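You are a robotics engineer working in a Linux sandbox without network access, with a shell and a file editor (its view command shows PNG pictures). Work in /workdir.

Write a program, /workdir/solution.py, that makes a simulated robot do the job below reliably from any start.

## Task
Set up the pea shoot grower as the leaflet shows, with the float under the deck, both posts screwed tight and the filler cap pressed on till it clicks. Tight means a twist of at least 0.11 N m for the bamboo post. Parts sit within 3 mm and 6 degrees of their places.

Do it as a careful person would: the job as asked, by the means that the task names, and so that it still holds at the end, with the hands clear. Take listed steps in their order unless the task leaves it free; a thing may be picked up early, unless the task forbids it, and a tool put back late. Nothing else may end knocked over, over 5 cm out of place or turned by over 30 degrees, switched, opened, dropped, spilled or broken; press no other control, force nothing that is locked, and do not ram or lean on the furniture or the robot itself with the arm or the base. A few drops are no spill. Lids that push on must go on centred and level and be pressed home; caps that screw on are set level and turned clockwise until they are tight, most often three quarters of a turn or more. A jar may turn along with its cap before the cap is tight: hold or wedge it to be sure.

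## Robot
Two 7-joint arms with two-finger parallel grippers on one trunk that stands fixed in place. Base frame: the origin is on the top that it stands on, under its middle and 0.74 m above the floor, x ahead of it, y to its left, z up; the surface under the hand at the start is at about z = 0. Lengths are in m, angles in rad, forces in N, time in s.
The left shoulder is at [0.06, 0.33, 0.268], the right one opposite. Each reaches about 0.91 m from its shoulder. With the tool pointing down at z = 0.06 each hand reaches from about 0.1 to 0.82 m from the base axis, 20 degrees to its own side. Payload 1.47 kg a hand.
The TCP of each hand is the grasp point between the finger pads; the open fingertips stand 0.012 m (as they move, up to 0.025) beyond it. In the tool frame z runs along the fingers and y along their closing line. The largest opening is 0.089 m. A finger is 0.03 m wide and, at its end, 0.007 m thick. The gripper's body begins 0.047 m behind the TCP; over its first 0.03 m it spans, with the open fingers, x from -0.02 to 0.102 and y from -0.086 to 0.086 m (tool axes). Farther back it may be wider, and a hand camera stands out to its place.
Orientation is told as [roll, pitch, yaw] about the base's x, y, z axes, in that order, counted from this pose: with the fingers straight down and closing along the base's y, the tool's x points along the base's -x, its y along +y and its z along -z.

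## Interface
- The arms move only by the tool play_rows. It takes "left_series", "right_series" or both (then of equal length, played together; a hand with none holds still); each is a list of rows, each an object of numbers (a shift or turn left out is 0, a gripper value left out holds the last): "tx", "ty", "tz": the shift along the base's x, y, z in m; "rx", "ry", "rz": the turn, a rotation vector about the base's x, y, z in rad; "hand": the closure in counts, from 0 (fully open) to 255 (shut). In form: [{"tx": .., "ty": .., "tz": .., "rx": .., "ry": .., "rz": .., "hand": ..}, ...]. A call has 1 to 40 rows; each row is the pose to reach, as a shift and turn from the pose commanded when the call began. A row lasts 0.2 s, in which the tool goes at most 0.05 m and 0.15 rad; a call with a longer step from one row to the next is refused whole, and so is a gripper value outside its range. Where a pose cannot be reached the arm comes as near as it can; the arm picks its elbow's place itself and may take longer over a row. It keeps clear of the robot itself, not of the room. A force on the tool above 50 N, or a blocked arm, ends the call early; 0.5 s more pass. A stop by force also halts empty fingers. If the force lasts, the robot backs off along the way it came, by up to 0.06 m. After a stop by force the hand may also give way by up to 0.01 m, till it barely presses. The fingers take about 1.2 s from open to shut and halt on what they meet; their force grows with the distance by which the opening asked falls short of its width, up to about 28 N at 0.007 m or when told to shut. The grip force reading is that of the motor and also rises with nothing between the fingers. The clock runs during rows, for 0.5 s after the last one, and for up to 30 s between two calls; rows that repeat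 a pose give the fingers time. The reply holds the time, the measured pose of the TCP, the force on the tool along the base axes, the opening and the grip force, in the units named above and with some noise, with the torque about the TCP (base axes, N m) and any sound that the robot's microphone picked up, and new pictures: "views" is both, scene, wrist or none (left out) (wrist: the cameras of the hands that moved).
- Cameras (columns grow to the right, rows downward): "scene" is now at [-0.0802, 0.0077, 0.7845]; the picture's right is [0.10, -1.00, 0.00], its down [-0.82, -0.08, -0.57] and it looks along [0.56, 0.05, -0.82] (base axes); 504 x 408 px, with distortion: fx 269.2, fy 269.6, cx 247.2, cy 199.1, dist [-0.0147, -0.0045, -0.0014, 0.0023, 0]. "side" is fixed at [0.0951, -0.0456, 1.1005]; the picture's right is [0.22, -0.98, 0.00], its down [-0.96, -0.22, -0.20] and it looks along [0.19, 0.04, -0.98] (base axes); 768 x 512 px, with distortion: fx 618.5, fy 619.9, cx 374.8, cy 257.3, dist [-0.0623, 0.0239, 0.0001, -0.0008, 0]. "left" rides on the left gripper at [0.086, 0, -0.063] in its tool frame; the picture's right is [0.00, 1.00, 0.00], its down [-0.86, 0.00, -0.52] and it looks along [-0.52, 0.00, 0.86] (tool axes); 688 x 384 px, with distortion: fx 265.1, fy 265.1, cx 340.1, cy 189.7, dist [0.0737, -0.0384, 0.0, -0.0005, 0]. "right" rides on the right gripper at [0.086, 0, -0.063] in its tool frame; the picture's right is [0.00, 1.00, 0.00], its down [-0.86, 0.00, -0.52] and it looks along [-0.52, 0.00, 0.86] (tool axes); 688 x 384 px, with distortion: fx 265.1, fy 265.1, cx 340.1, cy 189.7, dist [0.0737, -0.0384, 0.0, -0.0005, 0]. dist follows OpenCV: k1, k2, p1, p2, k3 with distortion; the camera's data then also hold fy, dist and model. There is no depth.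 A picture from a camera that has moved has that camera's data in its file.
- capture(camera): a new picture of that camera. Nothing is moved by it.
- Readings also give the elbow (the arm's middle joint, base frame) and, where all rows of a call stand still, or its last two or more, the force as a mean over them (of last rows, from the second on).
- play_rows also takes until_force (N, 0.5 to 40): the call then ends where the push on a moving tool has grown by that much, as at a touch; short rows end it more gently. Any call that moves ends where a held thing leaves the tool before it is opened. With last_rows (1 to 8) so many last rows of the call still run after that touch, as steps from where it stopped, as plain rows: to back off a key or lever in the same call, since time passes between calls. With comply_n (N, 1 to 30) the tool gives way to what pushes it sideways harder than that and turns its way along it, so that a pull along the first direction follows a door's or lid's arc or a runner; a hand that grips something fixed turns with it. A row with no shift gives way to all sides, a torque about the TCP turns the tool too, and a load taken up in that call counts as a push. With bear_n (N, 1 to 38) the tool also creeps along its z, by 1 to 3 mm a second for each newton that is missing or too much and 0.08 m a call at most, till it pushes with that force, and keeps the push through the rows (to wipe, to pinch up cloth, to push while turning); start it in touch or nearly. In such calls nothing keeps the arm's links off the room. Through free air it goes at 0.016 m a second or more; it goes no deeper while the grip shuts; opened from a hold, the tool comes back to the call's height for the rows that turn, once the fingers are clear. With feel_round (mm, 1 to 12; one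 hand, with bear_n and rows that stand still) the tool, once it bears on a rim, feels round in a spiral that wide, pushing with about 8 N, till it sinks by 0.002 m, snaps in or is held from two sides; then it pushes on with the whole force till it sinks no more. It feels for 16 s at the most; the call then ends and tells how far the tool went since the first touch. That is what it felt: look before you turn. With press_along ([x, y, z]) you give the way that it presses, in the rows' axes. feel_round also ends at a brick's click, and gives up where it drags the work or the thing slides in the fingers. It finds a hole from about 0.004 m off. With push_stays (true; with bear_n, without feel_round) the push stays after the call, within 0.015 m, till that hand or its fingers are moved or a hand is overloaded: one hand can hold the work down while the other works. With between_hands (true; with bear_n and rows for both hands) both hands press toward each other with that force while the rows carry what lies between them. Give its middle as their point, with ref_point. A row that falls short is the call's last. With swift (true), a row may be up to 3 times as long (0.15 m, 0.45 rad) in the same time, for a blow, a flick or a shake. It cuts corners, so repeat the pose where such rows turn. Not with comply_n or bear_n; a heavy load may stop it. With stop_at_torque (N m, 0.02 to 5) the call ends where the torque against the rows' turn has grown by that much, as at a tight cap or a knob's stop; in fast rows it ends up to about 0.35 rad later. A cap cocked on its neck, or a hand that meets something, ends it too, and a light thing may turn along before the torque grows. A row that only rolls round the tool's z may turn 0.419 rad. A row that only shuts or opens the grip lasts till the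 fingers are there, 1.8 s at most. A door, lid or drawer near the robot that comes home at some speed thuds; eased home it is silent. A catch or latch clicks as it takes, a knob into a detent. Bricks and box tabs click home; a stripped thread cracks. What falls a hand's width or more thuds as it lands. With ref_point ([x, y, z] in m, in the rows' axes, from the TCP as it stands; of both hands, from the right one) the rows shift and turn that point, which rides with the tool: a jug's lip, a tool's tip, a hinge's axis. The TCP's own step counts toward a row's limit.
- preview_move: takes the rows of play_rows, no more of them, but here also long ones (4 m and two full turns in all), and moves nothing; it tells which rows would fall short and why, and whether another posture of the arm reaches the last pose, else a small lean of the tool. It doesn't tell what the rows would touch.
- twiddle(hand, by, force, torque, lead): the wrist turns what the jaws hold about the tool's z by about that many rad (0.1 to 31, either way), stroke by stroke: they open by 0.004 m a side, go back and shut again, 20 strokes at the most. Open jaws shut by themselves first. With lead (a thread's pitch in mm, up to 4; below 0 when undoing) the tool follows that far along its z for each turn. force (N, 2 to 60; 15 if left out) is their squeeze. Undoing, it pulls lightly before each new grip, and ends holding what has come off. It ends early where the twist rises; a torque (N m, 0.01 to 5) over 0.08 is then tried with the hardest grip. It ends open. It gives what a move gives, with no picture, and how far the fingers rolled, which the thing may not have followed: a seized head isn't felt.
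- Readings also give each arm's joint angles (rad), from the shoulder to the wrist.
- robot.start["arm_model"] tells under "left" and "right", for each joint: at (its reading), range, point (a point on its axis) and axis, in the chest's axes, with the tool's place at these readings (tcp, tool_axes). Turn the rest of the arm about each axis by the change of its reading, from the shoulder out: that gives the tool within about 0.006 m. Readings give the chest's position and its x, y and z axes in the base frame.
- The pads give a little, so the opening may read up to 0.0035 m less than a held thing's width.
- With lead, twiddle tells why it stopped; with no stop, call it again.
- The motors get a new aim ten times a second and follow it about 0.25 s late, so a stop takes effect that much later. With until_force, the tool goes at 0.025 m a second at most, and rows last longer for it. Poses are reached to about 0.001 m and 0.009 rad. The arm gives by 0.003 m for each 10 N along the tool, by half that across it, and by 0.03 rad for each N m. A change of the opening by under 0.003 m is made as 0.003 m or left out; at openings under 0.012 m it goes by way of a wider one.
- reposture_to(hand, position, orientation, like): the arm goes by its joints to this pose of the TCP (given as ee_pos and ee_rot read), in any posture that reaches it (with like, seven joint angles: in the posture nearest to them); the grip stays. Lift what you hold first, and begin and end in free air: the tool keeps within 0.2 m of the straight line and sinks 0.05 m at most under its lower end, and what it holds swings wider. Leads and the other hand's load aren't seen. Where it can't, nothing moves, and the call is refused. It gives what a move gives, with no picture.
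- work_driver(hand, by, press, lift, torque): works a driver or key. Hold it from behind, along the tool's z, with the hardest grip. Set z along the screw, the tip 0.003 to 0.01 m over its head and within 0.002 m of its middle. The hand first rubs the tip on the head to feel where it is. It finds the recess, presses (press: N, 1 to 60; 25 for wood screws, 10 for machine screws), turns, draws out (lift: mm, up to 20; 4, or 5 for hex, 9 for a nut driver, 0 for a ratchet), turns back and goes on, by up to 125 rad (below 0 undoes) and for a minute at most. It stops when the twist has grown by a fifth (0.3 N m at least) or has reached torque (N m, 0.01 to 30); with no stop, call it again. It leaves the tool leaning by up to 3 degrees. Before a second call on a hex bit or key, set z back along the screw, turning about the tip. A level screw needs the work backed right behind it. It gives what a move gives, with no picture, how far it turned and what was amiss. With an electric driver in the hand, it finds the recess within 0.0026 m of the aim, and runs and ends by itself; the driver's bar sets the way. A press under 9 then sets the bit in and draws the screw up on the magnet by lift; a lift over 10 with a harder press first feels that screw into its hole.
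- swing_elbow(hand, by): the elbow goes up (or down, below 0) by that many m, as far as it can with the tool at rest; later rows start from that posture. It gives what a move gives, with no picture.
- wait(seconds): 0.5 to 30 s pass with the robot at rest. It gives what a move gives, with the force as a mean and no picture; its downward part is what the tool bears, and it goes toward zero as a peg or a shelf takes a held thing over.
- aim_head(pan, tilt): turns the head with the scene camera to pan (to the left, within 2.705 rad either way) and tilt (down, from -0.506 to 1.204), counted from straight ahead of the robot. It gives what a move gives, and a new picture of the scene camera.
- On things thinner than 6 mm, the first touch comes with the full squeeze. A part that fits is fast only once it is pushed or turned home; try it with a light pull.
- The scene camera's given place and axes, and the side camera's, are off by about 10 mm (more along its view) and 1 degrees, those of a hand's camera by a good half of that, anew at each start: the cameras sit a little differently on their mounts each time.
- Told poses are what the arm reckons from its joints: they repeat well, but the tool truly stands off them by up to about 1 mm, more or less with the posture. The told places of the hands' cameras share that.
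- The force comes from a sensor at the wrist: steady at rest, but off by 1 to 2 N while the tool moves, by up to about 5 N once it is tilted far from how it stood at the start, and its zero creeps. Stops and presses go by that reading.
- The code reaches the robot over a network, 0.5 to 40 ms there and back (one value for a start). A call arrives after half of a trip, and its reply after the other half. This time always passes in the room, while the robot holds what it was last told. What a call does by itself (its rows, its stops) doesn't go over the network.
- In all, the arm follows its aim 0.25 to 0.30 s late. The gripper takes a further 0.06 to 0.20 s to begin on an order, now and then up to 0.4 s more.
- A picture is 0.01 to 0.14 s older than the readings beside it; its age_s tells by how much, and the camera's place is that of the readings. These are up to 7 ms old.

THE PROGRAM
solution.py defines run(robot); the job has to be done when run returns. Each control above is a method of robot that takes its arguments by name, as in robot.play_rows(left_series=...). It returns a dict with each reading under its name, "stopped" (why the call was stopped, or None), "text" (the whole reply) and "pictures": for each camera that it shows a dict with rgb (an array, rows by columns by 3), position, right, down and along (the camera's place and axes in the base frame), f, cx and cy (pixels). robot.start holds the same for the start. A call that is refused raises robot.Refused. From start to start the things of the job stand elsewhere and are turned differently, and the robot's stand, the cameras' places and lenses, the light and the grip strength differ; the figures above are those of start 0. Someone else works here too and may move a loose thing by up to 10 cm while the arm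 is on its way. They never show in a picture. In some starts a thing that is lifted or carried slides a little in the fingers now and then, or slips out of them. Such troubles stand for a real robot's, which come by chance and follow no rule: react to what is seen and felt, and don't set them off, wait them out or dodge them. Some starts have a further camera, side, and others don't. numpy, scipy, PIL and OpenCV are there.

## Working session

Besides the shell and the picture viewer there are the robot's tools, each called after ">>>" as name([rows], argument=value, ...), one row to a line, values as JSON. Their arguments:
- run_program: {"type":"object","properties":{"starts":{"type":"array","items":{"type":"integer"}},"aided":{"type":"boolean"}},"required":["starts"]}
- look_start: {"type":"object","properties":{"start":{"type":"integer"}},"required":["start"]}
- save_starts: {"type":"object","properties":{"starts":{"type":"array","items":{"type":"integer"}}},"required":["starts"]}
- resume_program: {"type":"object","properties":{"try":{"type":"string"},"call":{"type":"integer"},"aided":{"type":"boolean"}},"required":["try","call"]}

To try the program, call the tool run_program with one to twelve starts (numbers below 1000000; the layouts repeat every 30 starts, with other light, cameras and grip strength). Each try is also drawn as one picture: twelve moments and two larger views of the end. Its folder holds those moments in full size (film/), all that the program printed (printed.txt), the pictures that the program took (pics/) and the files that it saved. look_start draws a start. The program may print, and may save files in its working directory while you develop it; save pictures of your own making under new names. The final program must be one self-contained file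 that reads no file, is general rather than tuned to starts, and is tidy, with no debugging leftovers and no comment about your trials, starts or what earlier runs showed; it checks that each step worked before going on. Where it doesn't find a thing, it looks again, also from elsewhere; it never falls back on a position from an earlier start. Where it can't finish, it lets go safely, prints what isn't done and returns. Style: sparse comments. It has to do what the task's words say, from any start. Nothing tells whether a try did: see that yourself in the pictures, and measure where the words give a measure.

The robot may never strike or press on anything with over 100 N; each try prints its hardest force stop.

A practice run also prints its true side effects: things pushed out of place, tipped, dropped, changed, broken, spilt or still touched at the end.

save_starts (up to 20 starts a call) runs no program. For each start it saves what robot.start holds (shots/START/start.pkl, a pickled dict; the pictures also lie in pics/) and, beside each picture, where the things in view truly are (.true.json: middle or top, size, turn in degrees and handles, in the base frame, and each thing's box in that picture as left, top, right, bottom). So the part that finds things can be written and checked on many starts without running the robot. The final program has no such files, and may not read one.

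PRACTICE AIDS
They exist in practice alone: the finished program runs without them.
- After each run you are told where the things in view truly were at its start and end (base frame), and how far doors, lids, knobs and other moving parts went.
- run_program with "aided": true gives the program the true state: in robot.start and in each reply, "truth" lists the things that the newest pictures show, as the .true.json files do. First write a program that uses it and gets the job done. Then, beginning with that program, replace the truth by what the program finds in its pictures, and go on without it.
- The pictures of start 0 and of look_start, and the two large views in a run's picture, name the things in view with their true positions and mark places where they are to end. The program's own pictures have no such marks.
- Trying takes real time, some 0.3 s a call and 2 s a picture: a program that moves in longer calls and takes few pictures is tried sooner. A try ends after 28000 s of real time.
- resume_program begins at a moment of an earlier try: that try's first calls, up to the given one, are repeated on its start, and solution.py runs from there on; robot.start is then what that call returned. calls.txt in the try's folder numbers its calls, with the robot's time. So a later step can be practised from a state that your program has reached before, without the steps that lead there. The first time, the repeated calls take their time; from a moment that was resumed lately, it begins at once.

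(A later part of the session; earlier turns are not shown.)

```bash
cd /workdir; mkdir -p tmp; python3 -c "
import pickle,cv2,numpy as np
for k,(a,b) in enumerate([(0,6),(6,12),(12,18),(18,24),(24,30)]):
    ims=[]
    for s in range(a,b):
        st=pickle.load(open(f'shots/{s}/start.pkl','rb'))
        im=cv2.resize(st['pictures']['side']['rgb'][:,:,::-1],(768,512)).copy()
        cv2.putText(im,str(s),(10,30),0,1,(0,0,255),2)
        ims.append(im)
    cv2.imwrite(f'tmp/side{k}.png',np.vstack([np.hstack(ims[i:i+2]) for i in (0,2,4)]))
for s in range(30):
    st=pickle.load(open(f'shots/{s}/start.pkl','rb'))
    print(s,[(c,p['rgb'].shape[:2],p['f'],np.round(p['position'],2).tolist()) for c,p in st['pictures'].items() if c in('side','scene')],st['pictures']['left']['f'],st['pictures']['left']['rgb'].shape)
"
```

```text
0 [('scene', (408, 504), 269.2, [-0.08, 0.01, 0.78]), ('side', (512, 768), 618.5, [0.1, -0.05, 1.1])] 265.1 (384, 688, 3)
1 [('scene', (408, 504), 244.1, [-0.09, 0.01, 0.78]), ('side', (512, 768), 628.5, [0.12, -0.04, 1.08])] 265.1 (384, 688, 3)
2 [('scene', (408, 504), 222.5, [-0.09, 0.01, 0.78]), ('side', (512, 768), 655.9, [-0.04, 0.07, 1.03])] 265.1 (384, 688, 3)
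3 [('scene', (408, 504), 235.3, [-0.09, 0.0, 0.78]), ('side', (512, 768), 621.9, [0.01, -0.05, 1.05])] 265.1 (384, 688, 3)
4 [('scene', (408, 504), 277.8, [-0.09, 0.01, 0.78]), ('side', (512, 768), 634.6, [0.01, -0.11, 1.05])] 265.1 (384, 688, 3)
5 [('scene', (408, 504), 259.2, [-0.09, 0.0, 0.78]), ('side', (512, 768), 585.8, [0.14, -0.15, 1.09])] 265.1 (384, 688, 3)
6 [('scene', (408, 504), 266.0, [-0.09, 0.01, 0.78]), ('side', (512, 768), 627.9, [0.11, -0.13, 1.08])] 265.1 (384, 688, 3)
7 [('scene', (408, 504), 218.0, [-0.09, -0.0, 0.78]), ('side', (512, 768), 655.9, [-0.03, -0.03, 1.14])] 265.1 (384, 688, 3)
8 [('scene', (408, 504), 212.4, [-0.09, 0.01, 0.78]), ('side', (512, 768), 630.2, [-0.04, 0.01, 1.04])] 265.1 (384, 688, 3)
9 [('scene', (408, 504), 258.2, [-0.09, 0.01, 0.78]), ('side', (512, 768), 646.6, [0.08, 0.02, 1.1])] 265.1 (384, 688, 3)
10 [('scene', (408, 504), 253.2, [-0.09, -0.0, 0.78]), ('side', (512, 768), 655.9, [-0.09, -0.09, 1.37])] 265.1 (384, 688, 3)
11 [('scene', (408, 504), 235.4, [-0.09, 0.0, 0.78]), ('side', (512, 768), 632.8, [0.03, -0.11, 1.03])] 265.1 (384, 688, 3)
12 [('scene', (408, 504), 218.2, [-0.09, 0.0, 0.78]), ('side', (512, 768), 622.9, [-0.0, -0.08, 1.07])] 265.1 (384, 688, 3)
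13 [('scene', (408, 504), 274.6, [-0.08, 0.0, 0.78]), ('side', (512, 768), 649.5, [0.01, -0.16, 1.03])] 265.1 (384, 688, 3)
14 [('scene', (408, 504), 236.1, [-0.09, -0.0, 0.78]), ('side', (512, 768), 618.2, [0.01, -0.13, 1.07])] 265.1 (384, 688, 3)
15 [('scene', (408, 504), 230.4, [-0.09, 0.0, 0.78]), ('side', (512, 768), 637.9, [0.07, -0.1, 1.06])] 265.1 (384, 688, 3)
16 [('scene', (408, 504), 226.0, [-0.09, 0.0, 0.78]), ('side', (512, 768), 504.4, [0.3, 0.1, 1.08])] 265.1 (384, 688, 3)
17 [('scene', (408, 504), 281.0, [-0.09, 0.01, 0.78]), ('side', (512, 768), 655.9, [0.16, 0.01, 1.11])] 265.1 (384, 688, 3)
18 [('scene', (408, 504), 262.6, [-0.09, 0.01, 0.78]), ('side', (512, 768), 655.9, [0.11, 0.05, 1.08])] 265.1 (384, 688, 3)
19 [('scene', (408, 504), 280.3, [-0.09, 0.02, 0.78]), ('side', (512, 768), 478.0, [0.23, 0.49, 1.12])] 265.1 (384, 688, 3)
20 [('scene', (408, 504), 254.6, [-0.09, 0.01, 0.78]), ('side', (512, 768), 655.9, [-0.0, 0.11, 1.05])] 265.1 (384, 688, 3)
21 [('scene', (408, 504), 217.2, [-0.09, 0.0, 0.78]), ('side', (512, 768), 607.1, [0.09, -0.05, 1.08])] 265.1 (384, 688, 3)
22 [('scene', (408, 504), 220.6, [-0.09, -0.01, 0.78]), ('side', (512, 768), 655.9, [-0.14, -0.13, 1.36])] 265.1 (384, 688, 3)
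23 [('scene', (408, 504), 222.5, [-0.09, 0.0, 0.78]), ('side', (512, 768), 644.3, [0.07, -0.1, 1.07])] 265.1 (384, 688, 3)
24 [('scene', (408, 504), 228.7, [-0.09, 0.0, 0.77]), ('side', (512, 768), 655.9, [0.11, 0.08, 1.1])] 265.1 (384, 688, 3)
25 [('scene', (408, 504), 226.2, [-0.09, 0.01, 0.78]), ('side', (512, 768), 605.2, [0.01, -0.07, 1.06])] 265.1 (384, 688, 3)
26 [('scene', (408, 504), 236.5, [-0.09, -0.01, 0.78]), ('side', (512, 768), 655.9, [0.08, -0.03, 1.08])] 265.1 (384, 688, 3)
27 [('scene', (408, 504), 266.9, [-0.09, 0.01, 0.78]), ('side', (512, 768), 648.9, [0.05, 0.11, 1.08])] 265.1 (384, 688, 3)
28 [('scene', (408, 504), 279.7, [-0.09, 0.01, 0.78]), ('side', (512, 768), 655.9, [0.02, -0.09, 1.05])] 265.1 (384, 688, 3)
29 [('scene', (408, 504), 237.2, [-0.08, 0.0, 0.78]), ('side', (512, 768), 655.9, [0.14, 0.07, 1.1])] 265.1 (384, 688, 3)
```

View /workdir/tmp/side0.png

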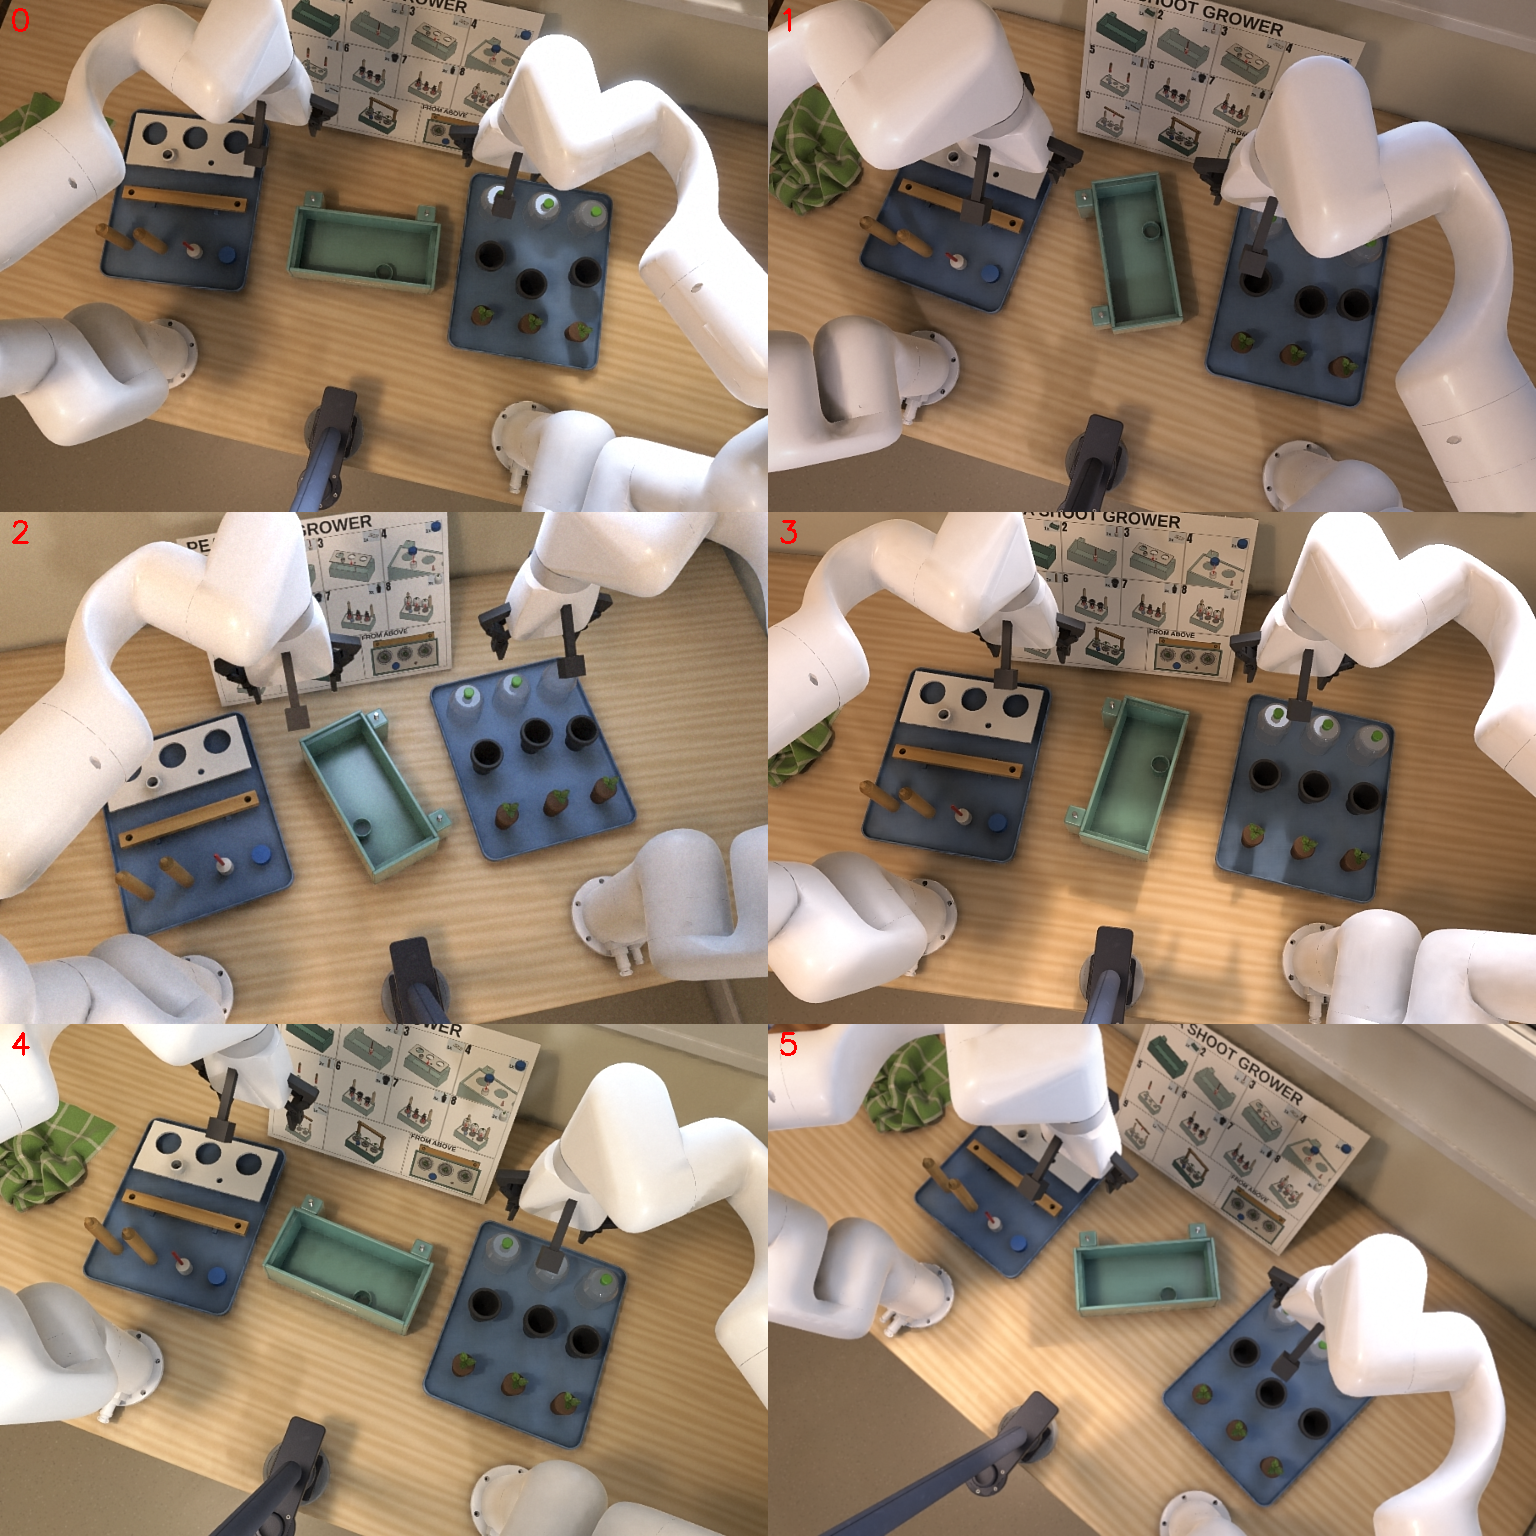

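```bash
cd /workdir; mkdir -p dev; cat > dev/base.py <<'EOF'
import numpy as np, cv2, pickle
from scipy.spatial.transform import Rotation as Rot

DOWN = np.diag([-1.0, 1.0, -1.0])
def rpy(v): return Rot.from_euler('xyz', v).as_matrix() @ DOWN
def down(yaw, pitch=0.0, roll=0.0):
    return Rot.from_euler('z', yaw).as_matrix() @ Rot.from_euler('y', pitch).as_matrix() @ Rot.from_euler('x', roll).as_matrix() @ DOWN
CAM = np.array([0.086, 0, -0.063])

class Bot:
    def __init__(s, robot):
        s.r = robot; s.last = robot.start; s.n = 0; s.shots = []
    def pose(s, h):
        return np.array(s.last[h + '_ee_pos']), rpy(s.last[h + '_ee_rot'])
    def rows(s, h, pos, R=None, step=0.04, hand=None):
        p0, R0 = s.pose(h)
        R = R0 if R is None else R
        d = np.asarray(pos) - p0; w = Rot.from_matrix(R @ R0.T).as_rotvec()
        n = int(max(1, np.ceil(np.linalg.norm(d) / step), np.ceil(np.linalg.norm(w) / 0.14)))
        out = []
        for i in range(1, n + 1):
            r = dict(zip(('tx', 'ty', 'tz', 'rx', 'ry', 'rz'), map(float, np.r_[d, w] * i / n)))
            if hand is not None: r['hand'] = hand
            out.append(r)
        return out
    def move(s, h, pos, R=None, step=0.04, hand=None, **kw):
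        s.last = s.r.play_rows(**{h + '_series': s.rows(h, pos, R, step, hand)}, **kw)
        return s.last
    def snap(s, cam, tag=''):
        r = s.r.capture(camera=cam)
        s.shots.append((tag, cam, r['pictures'][cam], {k: v for k, v in r.items() if k != 'pictures'}))
        return r['pictures'][cam]
    def save(s, name='shots.pkl'):
        pickle.dump(s.shots, open(name, 'wb'))
    def cam_at(s, h, cpos, yaw, tilt):
        # tilt: camera axis from straight down, toward the yaw's direction
        R = down(yaw, -(tilt - np.arcsin(0.517)))
        s.move(h, np.asarray(cpos) - R @ CAM, R)
EOF
cat dev/base.py > solution.py; cat >> solution.py <<'EOF'
def run(robot):
    b = Bot(robot)
    b.move('right', [0.3, -0.45, 0.33], down(0))
    b.cam_at('left', [0.36, 0.02, 0.32], 0, 0.9); b.snap('left', 'leaf')
    print(b.last['text'])
    b.move('left', [0.3, 0.55, 0.33], down(0))
    b.snap('scene'); b.snap('side')
    b.save()
EOF
```

```text
(no output)
```

>>> run_program(starts=[0], aided=true)

```text
start 0: the program ran to its end; ended at 9 s after 6 calls; force stops 0; side effects: none; picture: runs/003_start0/film.png
truly, at the start (base frame, m): grower trough middle [0.33, 0.02, 0.043], turned -85.0 degrees; water float middle [0.251, 0.321, 0.045], turned -84.0 degrees; pot deck middle [0.446, 0.377, 0.031], turned -84.0 degrees; plant pot middle [0.351, -0.2, 0.032], turned -87.0 degrees; seedling middle [0.246, -0.206, 0.041], turned -87.0 degrees; seedling dome middle [0.456, -0.195, 0.043], turned -87.0 degrees; plant pot middle [0.318, -0.279, 0.032], turned -31.0 degrees; seedling middle [0.251, -0.29, 0.041], turned -87.0 degrees; seedling dome middle [0.46, -0.28, 0.043], turned -87.0 degrees; plant pot middle [0.36, -0.37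, 0.032], turned -87.0 degrees; seedling middle [0.255, -0.375, 0.041], turned -87.0 degrees; seedling dome middle [0.465, -0.365, 0.043], turned -87.0 degrees; bamboo rail middle [0.342, 0.366, 0.018], turned -84.0 degrees; filler cap middle [0.258, 0.262, 0.012], turned -84.0 degrees; bamboo post middle [0.238, 0.451, 0.07], turned -84.0 degrees; bamboo post middle [0.244, 0.386, 0.07], turned -84.0 degrees
truly, at the end (base frame, m): grower trough middle [0.33, 0.02, 0.043], turned -85.0 degrees; water float middle [0.251, 0.321, 0.045], turned -84.0 degrees; pot deck middle [0.446, 0.377, 0.031], turned -84.0 degrees; plant pot middle [0.351, -0.2, 0.032], turned -87.0 degrees; seedling middle [0.246, -0.206, 0.041], turned -87.0 degrees; seedling dome middle [0.456, -0.195, 0.043], turned -87.0 degrees; plant pot middle [0.318, -0.279, 0.032], turned -31.0 degrees; seedling middle [0.251, -0.29, 0.041], turned -87.0 degrees; seedling dome middle [0.46, -0.28, 0.043], turned -87.0 degrees; plant pot middle [0.36, -0.37, 0.032], turned -87.0 degrees; seedling middle [0.255, -0.375, 0.041], turned -87.0 degrees; seedling dome middle [0.465, -0.365, 0.043], turned -87.0 degrees; bamboo rail middle [0.342, 0.366, 0.018], turned -84.0 degrees; filler cap middle [0.258, 0.262, 0.012], turned -84.0 degrees; bamboo post middle [0.238, 0.451, 0.07], turned -84.0 degrees; bamboo post middle [0.244, 0.386, 0.07], turned -84.0 degrees
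t: 5.2
left_ee_pos: [0.4634, 0.0207, 0.2909]
left_ee_rot: [-0.002, -0.354, -0.003]
left_contact_force: [1.3, 0.0, 0.3]
left_torque: [0.01, 0.21, 0.0]
left_width: 0.0888
left_gripper_force: 0.0
left_joint angles: [0.763, -0.098, -0.021, 2.061, -0.297, 0.932, -2.255]
left_elbow: [0.0781, 0.3151, 0.565]
right_ee_pos: [0.3003, -0.45, 0.3304]
right_ee_rot: [0.0, 0.0, 0.002]
right_contact_force: [-0.4, 0.2, 0.1]
right_torque: [-0.03, -0.05, 0.0]
right_width: 0.0888
right_gripper_force: 0.0
right_joint angles: [0.888, -1.178, -0.672, 2.29, -0.646, 1.866, -2.766]
right_elbow: [-0.0759, -0.5482, 0.4179]
left joints allow a turn about the tool's z of: [0.698, -5.236]
chest position: [-0.0, -0.0001, 0.2681]
chest axes: [[1.0, 0.0, 0.0], [0.0, 1.0, 0.0], [0.0, 0.0, 1.0]]
head pan, tilt: [0.096, 0.969]
```

```bash
cd /workdir; ls -R runs/003_start0; cat runs/003_start0/calls.txt; ls; ls pics
```

```text
runs/003_start0:
calls.txt
film
film.png
pics
printed.txt
shots.pkl
solution.py

runs/003_start0/film:
00_0s.png
01_0s.png
02_5s.png
03_5s.png
04_5s.png
05_5s.png
06_9s.png
07_9s.png
08_9s.png
09_9s.png
10_9s.png
11_9s.png

runs/003_start0/pics:
000_left.json
000_left.png
000_right.json
000_right.png
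000_scene.json
000_scene.png
000_side.json
000_side.png
004_left.json
004_left.png
006_scene.json
006_scene.png
007_side.json
007_side.png
1 3.1 s play_rows
2 5.2 s play_rows
3 5.3 s capture
4 9.4 s play_rows
5 9.4 s capture
6 9.4 s capture
dev
pics
runs
shots
solution.py
start0
tmp
```

View /workdir/runs/003_start0/film.png

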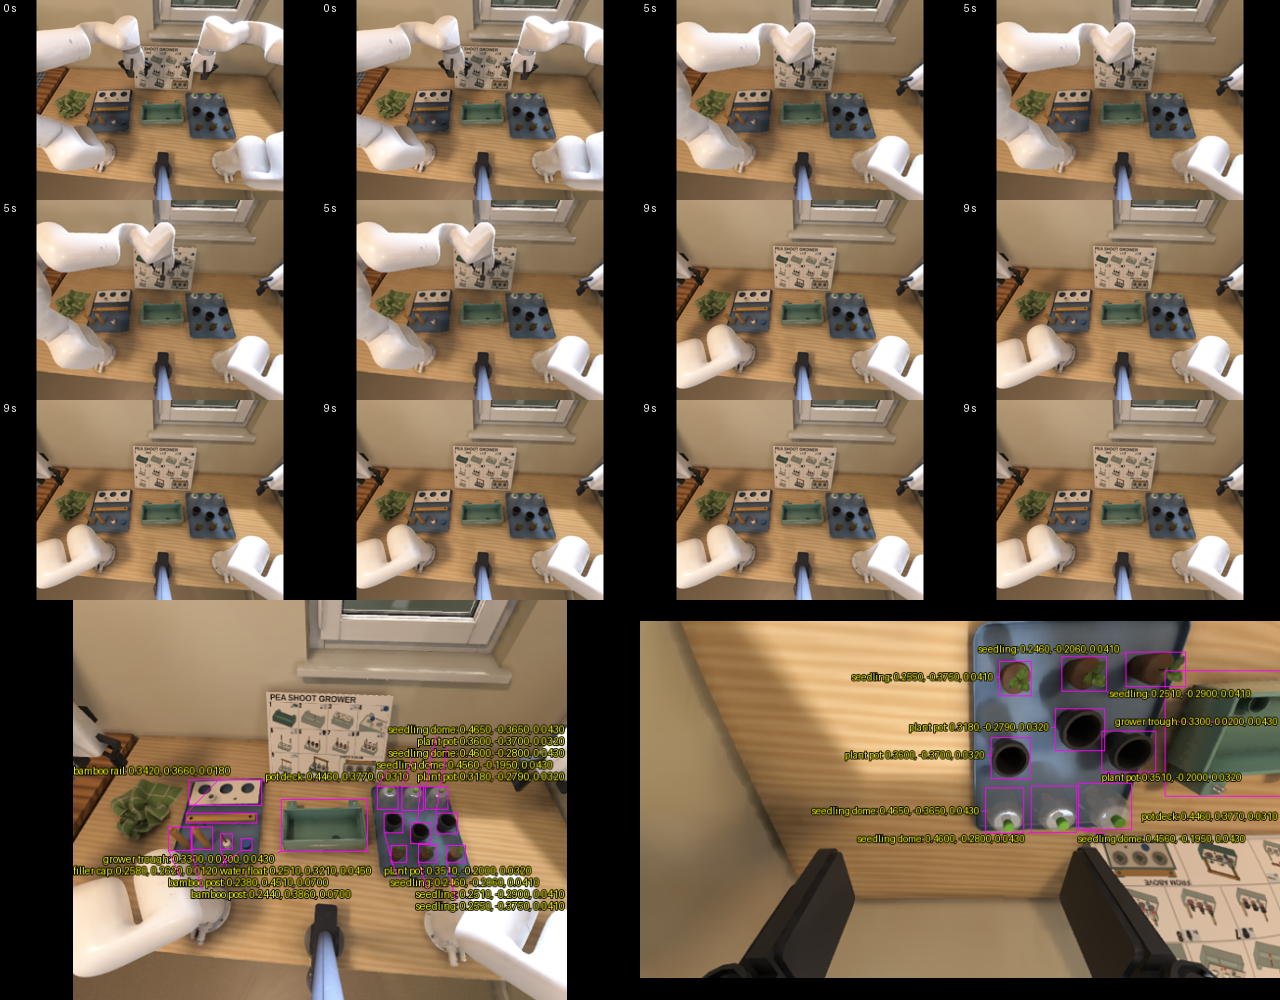

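```bash
cd /workdir; python3 -c "
import cv2
im=cv2.imread('runs/003_start0/pics/004_left.png')[::-1,::-1]
cv2.imwrite('tmp/a.png',cv2.resize(im,None,fx=2.2,fy=2.2,interpolation=cv2.INTER_CUBIC))
"
```

```text
(no output)
```

View /workdir/tmp/a.png

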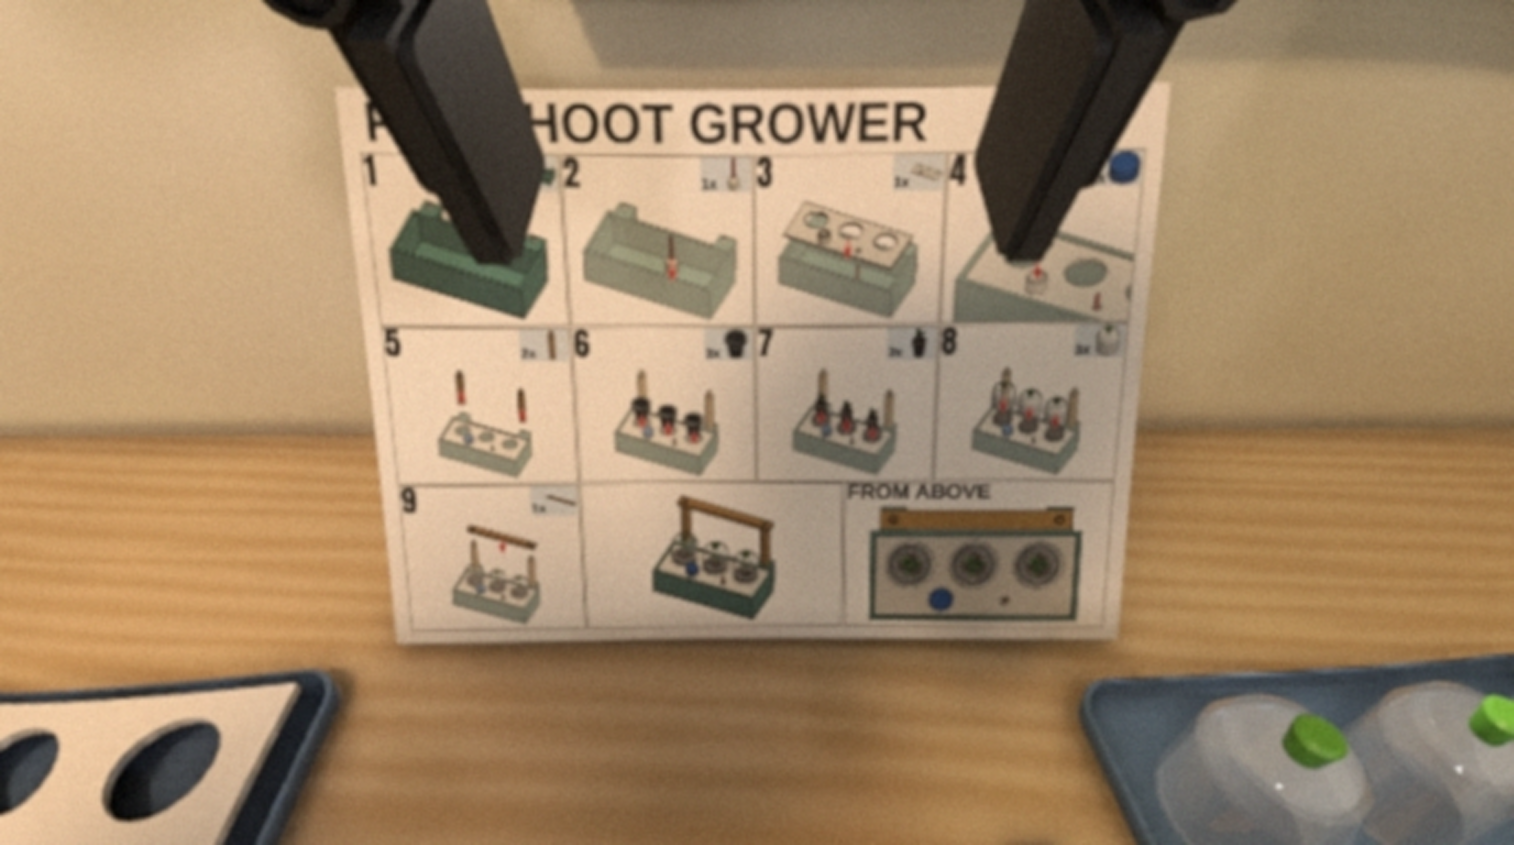

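```bash
cd /workdir; cat dev/base.py > solution.py; cat >> solution.py <<'EOF'
def look(b, h, tgt, yaw, tilt, dist, tag):
    d = np.array([np.cos(yaw) * np.sin(tilt), np.sin(yaw) * np.sin(tilt), -np.cos(tilt)])
    b.cam_at(h, np.array(tgt) - d * dist, yaw, tilt)
    b.snap(h, tag); print(tag, b.last['stopped'], b.last[h + '_ee_pos'], b.last[h + '_ee_rot'], b.last[h + '_joint angles'])
def run(robot):
    b = Bot(robot)
    b.move('right', [0.3, -0.45, 0.33], down(0))
    for y, s in ((0.12, 0.8), (-0.09, 0.8), (-0.09, 0.5), (0.12, 0.5)):
        look(b, 'left', [0.556 + 0.16 * s, y, 0.27 * s], 0, 1.0, 0.17, 'leaf')
    b.move('left', [0.4, 0.1, 0.3], down(0))
    T = [0.33, 0.02, 0.06]
    look(b, 'left', T, 0, 0.0, 0.25, 'trough')
    look(b, 'left', T, 0, 0.54, 0.2, 'trough')
    look(b, 'left', [0.38, 0.12, 0.07], 0, 0.9, 0.14, 'stud')
    look(b, 'left', [0.38, -0.07, 0.07], 0, 0.54, 0.14, 'stud')
    look(b, 'left', [0.3, -0.02, 0.03], 0, 0.0, 0.2, 'ring')
    b.move('left', [0.4, 0.1, 0.25], down(0))
    look(b, 'left', T, -1.3, 0.6, 0.22, 'trough')
    b.move('left', [0.4, 0.3, 0.25], down(0))
    look(b, 'left', [0.446, 0.377, 0.025], 0, 0.0, 0.2, 'deck')
    look(b, 'left', [0.446, 0.377, 0.025], 0, 0.7, 0.17, 'deck')
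    b.move('left', [0.4, 0.3, 0.25], down(0))
    look(b, 'left', [0.342, 0.366, 0.02], 0, 0.2, 0.25, 'rail')
    b.move('left', [0.3, 0.2, 0.25], down(1.2))
    look(b, 'left', [0.25, 0.32, 0.05], 1.2, 0.9, 0.2, 'float')
    b.move('left', [0.3, 0.3, 0.3], down(0))
    b.move('left', [0.3, 0.5, 0.33], down(0))
    b.move('right', [0.35, -0.28, 0.28], down(0))
    look(b, 'right', [0.35, -0.28, 0.04], 0, 0.0, 0.22, 'pots')
    look(b, 'right', [0.35, -0.28, 0.04], 0, 0.6, 0.2, 'pots')
    look(b, 'right', [0.46, -0.28, 0.05], 0, 1.0, 0.17, 'domes')
    b.move('right', [0.35, -0.2, 0.25], down(-1.2))
    look(b, 'right', [0.246, -0.206, 0.05], -1.2, 1.0, 0.15, 'seed')
    look(b, 'right', [0.351, -0.2, 0.05], -1.2, 1.0, 0.15, 'pot')
    b.move('right', [0.35, -0.25, 0.25], down(0))
    b.save()
EOF
```

```text
(no output)
```

>>> run_program(starts=[0])

```text
start 0: the program ran to its end; ended at 52 s after 49 calls; force stops 0; side effects: none; picture: runs/004_start0/film.png
truly, at the start (base frame, m): grower trough middle [0.33, 0.02, 0.043], turned -85.0 degrees; water float middle [0.251, 0.321, 0.045], turned -84.0 degrees; pot deck middle [0.446, 0.377, 0.031], turned -84.0 degrees; plant pot middle [0.351, -0.2, 0.032], turned -87.0 degrees; seedling middle [0.246, -0.206, 0.041], turned -87.0 degrees; seedling dome middle [0.456, -0.195, 0.043], turned -87.0 degrees; plant pot middle [0.318, -0.279, 0.032], turned -31.0 degrees; seedling middle [0.251, -0.29, 0.041], turned -87.0 degrees; seedling dome middle [0.46, -0.28, 0.043], turned -87.0 degrees; plant pot middle [0.36, -0.37, 0.032], turned -87.0 degrees; seedling middle [0.255, -0.375, 0.041], turned -87.0 degrees; seedling dome middle [0.465, -0.365, 0.043], turned -87.0 degrees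; bamboo rail middle [0.342, 0.366, 0.018], turned -84.0 degrees; filler cap middle [0.258, 0.262, 0.012], turned -84.0 degrees; bamboo post middle [0.238, 0.451, 0.07], turned -84.0 degrees; bamboo post middle [0.244, 0.386, 0.07], turned -84.0 degrees
truly, at the end (base frame, m): grower trough middle [0.33, 0.02, 0.043], turned -85.0 degrees; water float middle [0.251, 0.321, 0.045], turned -84.0 degrees; pot deck middle [0.446, 0.377, 0.031], turned -84.0 degrees; plant pot middle [0.351, -0.2, 0.032], turned -87.0 degrees; seedling middle [0.246, -0.206, 0.041], turned -87.0 degrees; seedling dome middle [0.456, -0.195, 0.043], turned -87.0 degrees; plant pot middle [0.318, -0.279, 0.032], turned -31.0 degrees; seedling middle [0.251, -0.29, 0.041], turned -87.0 degrees; seedling dome middle [0.46, -0.28, 0.043], turned -87.0 degrees; plant pot middle [0.36, -0.37, 0.032], turned -87.0 degrees; seedling middle [0.255, -0.375, 0.041], turned -87.0 degrees; seedling dome middle [0.465, -0.365, 0.043], turned -87.0 degrees; bamboo rail middle [0.342, 0.366, 0.018], turned -84.0 degrees; filler cap middle [0.258, 0.262, 0.012], turned -84.0 degrees; bamboo post middle [0.238, 0.451, 0.07], turned -84.0 degrees; bamboo post middle [0.244, 0.386, 0.07], turned -84.0 degrees
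leaf None [0.6462, 0.1202, 0.2896] [-0.004, -0.454, 0.0] [0.621, 0.195, -0.255, 1.787, -0.166, 0.747, -2.663]
leaf None [0.6461, -0.0901, 0.2898] [0.002, -0.456, 0.0] [0.824, 0.628, -0.194, 1.138, -0.199, 1.035, -2.382]
leaf None [0.5975, -0.0896, 0.2077] [0.0, -0.459, 0.0] [0.899, 0.517, -0.202, 1.543, -0.297, 0.768, -2.222]
leaf None [0.5969, 0.1194, 0.2072] [-0.002, -0.457, -0.002] [0.688, 0.138, -0.288, 2.101, -0.286, 0.503, -2.508]
trough None [0.372, 0.0196, 0.212] [0.002, 0.547, 0.003] [0.819, 0.276, -0.232, 1.751, 0.351, 1.597, -2.635]
trough None [0.3129, 0.0198, 0.1679] [0.0, 0.0, -0.005] [0.979, -0.152, -0.091, 2.389, -0.017, 0.904, -2.246]
stud None [0.3725, 0.12, 0.1286] [-0.005, -0.353, 0.002] [0.724, -0.302, -0.093, 2.754, -0.545, 0.454, -2.046]
stud None [0.394, -0.0698, 0.126] [0.0, 0.005, 0.002] [0.869, 0.288, 0.005, 1.983, 0.003, 0.874, -2.267]
ring None [0.3408, -0.0208, 0.1323] [-0.002, 0.534, 0.0] [0.721, 0.349, 0.002, 1.878, 0.354, 1.344, -2.576]
trough None [0.3208, 0.0529, 0.1834] [0.002, -0.059, -1.3] [2.065, -0.724, -1.129, 2.433, -0.714, 1.117, -3.065]
deck None [0.4874, 0.377, 0.1264] [-0.005, 0.543, 0.0] [2.112, -0.89, -1.881, 1.721, -0.66, 1.724, -2.7]
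deck None [0.4314, 0.3768, 0.1059] [0.005, -0.166, 0.002] [1.189, -0.824, -1.351, 2.611, -1.1, 0.909, -2.492]
rail None [0.3527, 0.3668, 0.177] [-0.002, 0.344, 0.004] [1.267, -0.773, -1.182, 2.374, -0.583, 1.536, -2.653]
float None [0.2315, 0.2702, 0.1458] [-0.003, -0.359, 1.2] [0.881, -1.005, -0.134, 3.018, -0.454, 1.316, -0.963]
pots None [0.3912, -0.2799, 0.1621] [0.004, 0.546, -0.007] [1.927, -0.428, -1.709, 2.122, -0.251, 1.51, -2.724]
pots None [0.326, -0.2799, 0.147] [-0.003, -0.066, 0.0] [0.979, -0.911, -0.787, 2.836, -0.716, 1.096, -2.377]
domes None [0.4213, -0.2805, 0.1221] [0.002, -0.445, 0.002] [0.941, -0.559, -0.965, 2.836, -1.241, 0.452, -2.093]
seed None [0.238, -0.1865, 0.1116] [-0.002, -0.461, -1.198] [1.072, -0.449, -0.068, 2.829, -0.443, 1.094, -0.654]
pot None [0.3441, -0.1804, 0.1125] [-0.007, -0.457, -1.199] [0.932, -0.18, -0.195, 2.604, -0.56, 0.977, -0.819]
```

```bash
cd /workdir; cat > dev/mont.py <<'EOF'
import sys,pickle,cv2,numpy as np
def mont(shots, idx, out, cols=2, scale=1.15, flip=True):
    ims=[]
    for i in idx:
        im=shots[i][2]['rgb'][:,:,::-1]
        if flip: im=im[::-1,::-1]
        im=cv2.resize(np.ascontiguousarray(im),(int(688*scale),int(384*scale)),interpolation=cv2.INTER_CUBIC)
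        cv2.putText(im,f'{i} {shots[i][0]}',(5,20),0,0.6,(0,0,255),2); ims.append(im)
    while len(ims)%cols: ims.append(ims[0]*0)
    cv2.imwrite(out,np.vstack([np.hstack(ims[i:i+cols]) for i in range(0,len(ims),cols)]))
if __name__=='__main__':
    s=pickle.load(open(sys.argv[1],'rb'))
    mont(s,eval(sys.argv[2]),'tmp/a.png' if len(sys.argv)<4 else sys.argv[3])
EOF
python3 dev/mont.py runs/004_start0/shots.pkl "[0,1,3,2]" tmp/a.png;python3 dev/mont.py runs/004_start0/shots.pkl "range(4,10)" tmp/b.png;python3 dev/mont.py runs/004_start0/shots.pkl "range(10,14)" tmp/c.png;python3 dev/mont.py runs/004_start0/shots.pkl "range(14,19)" tmp/d.png
```

```text
(no output)
```

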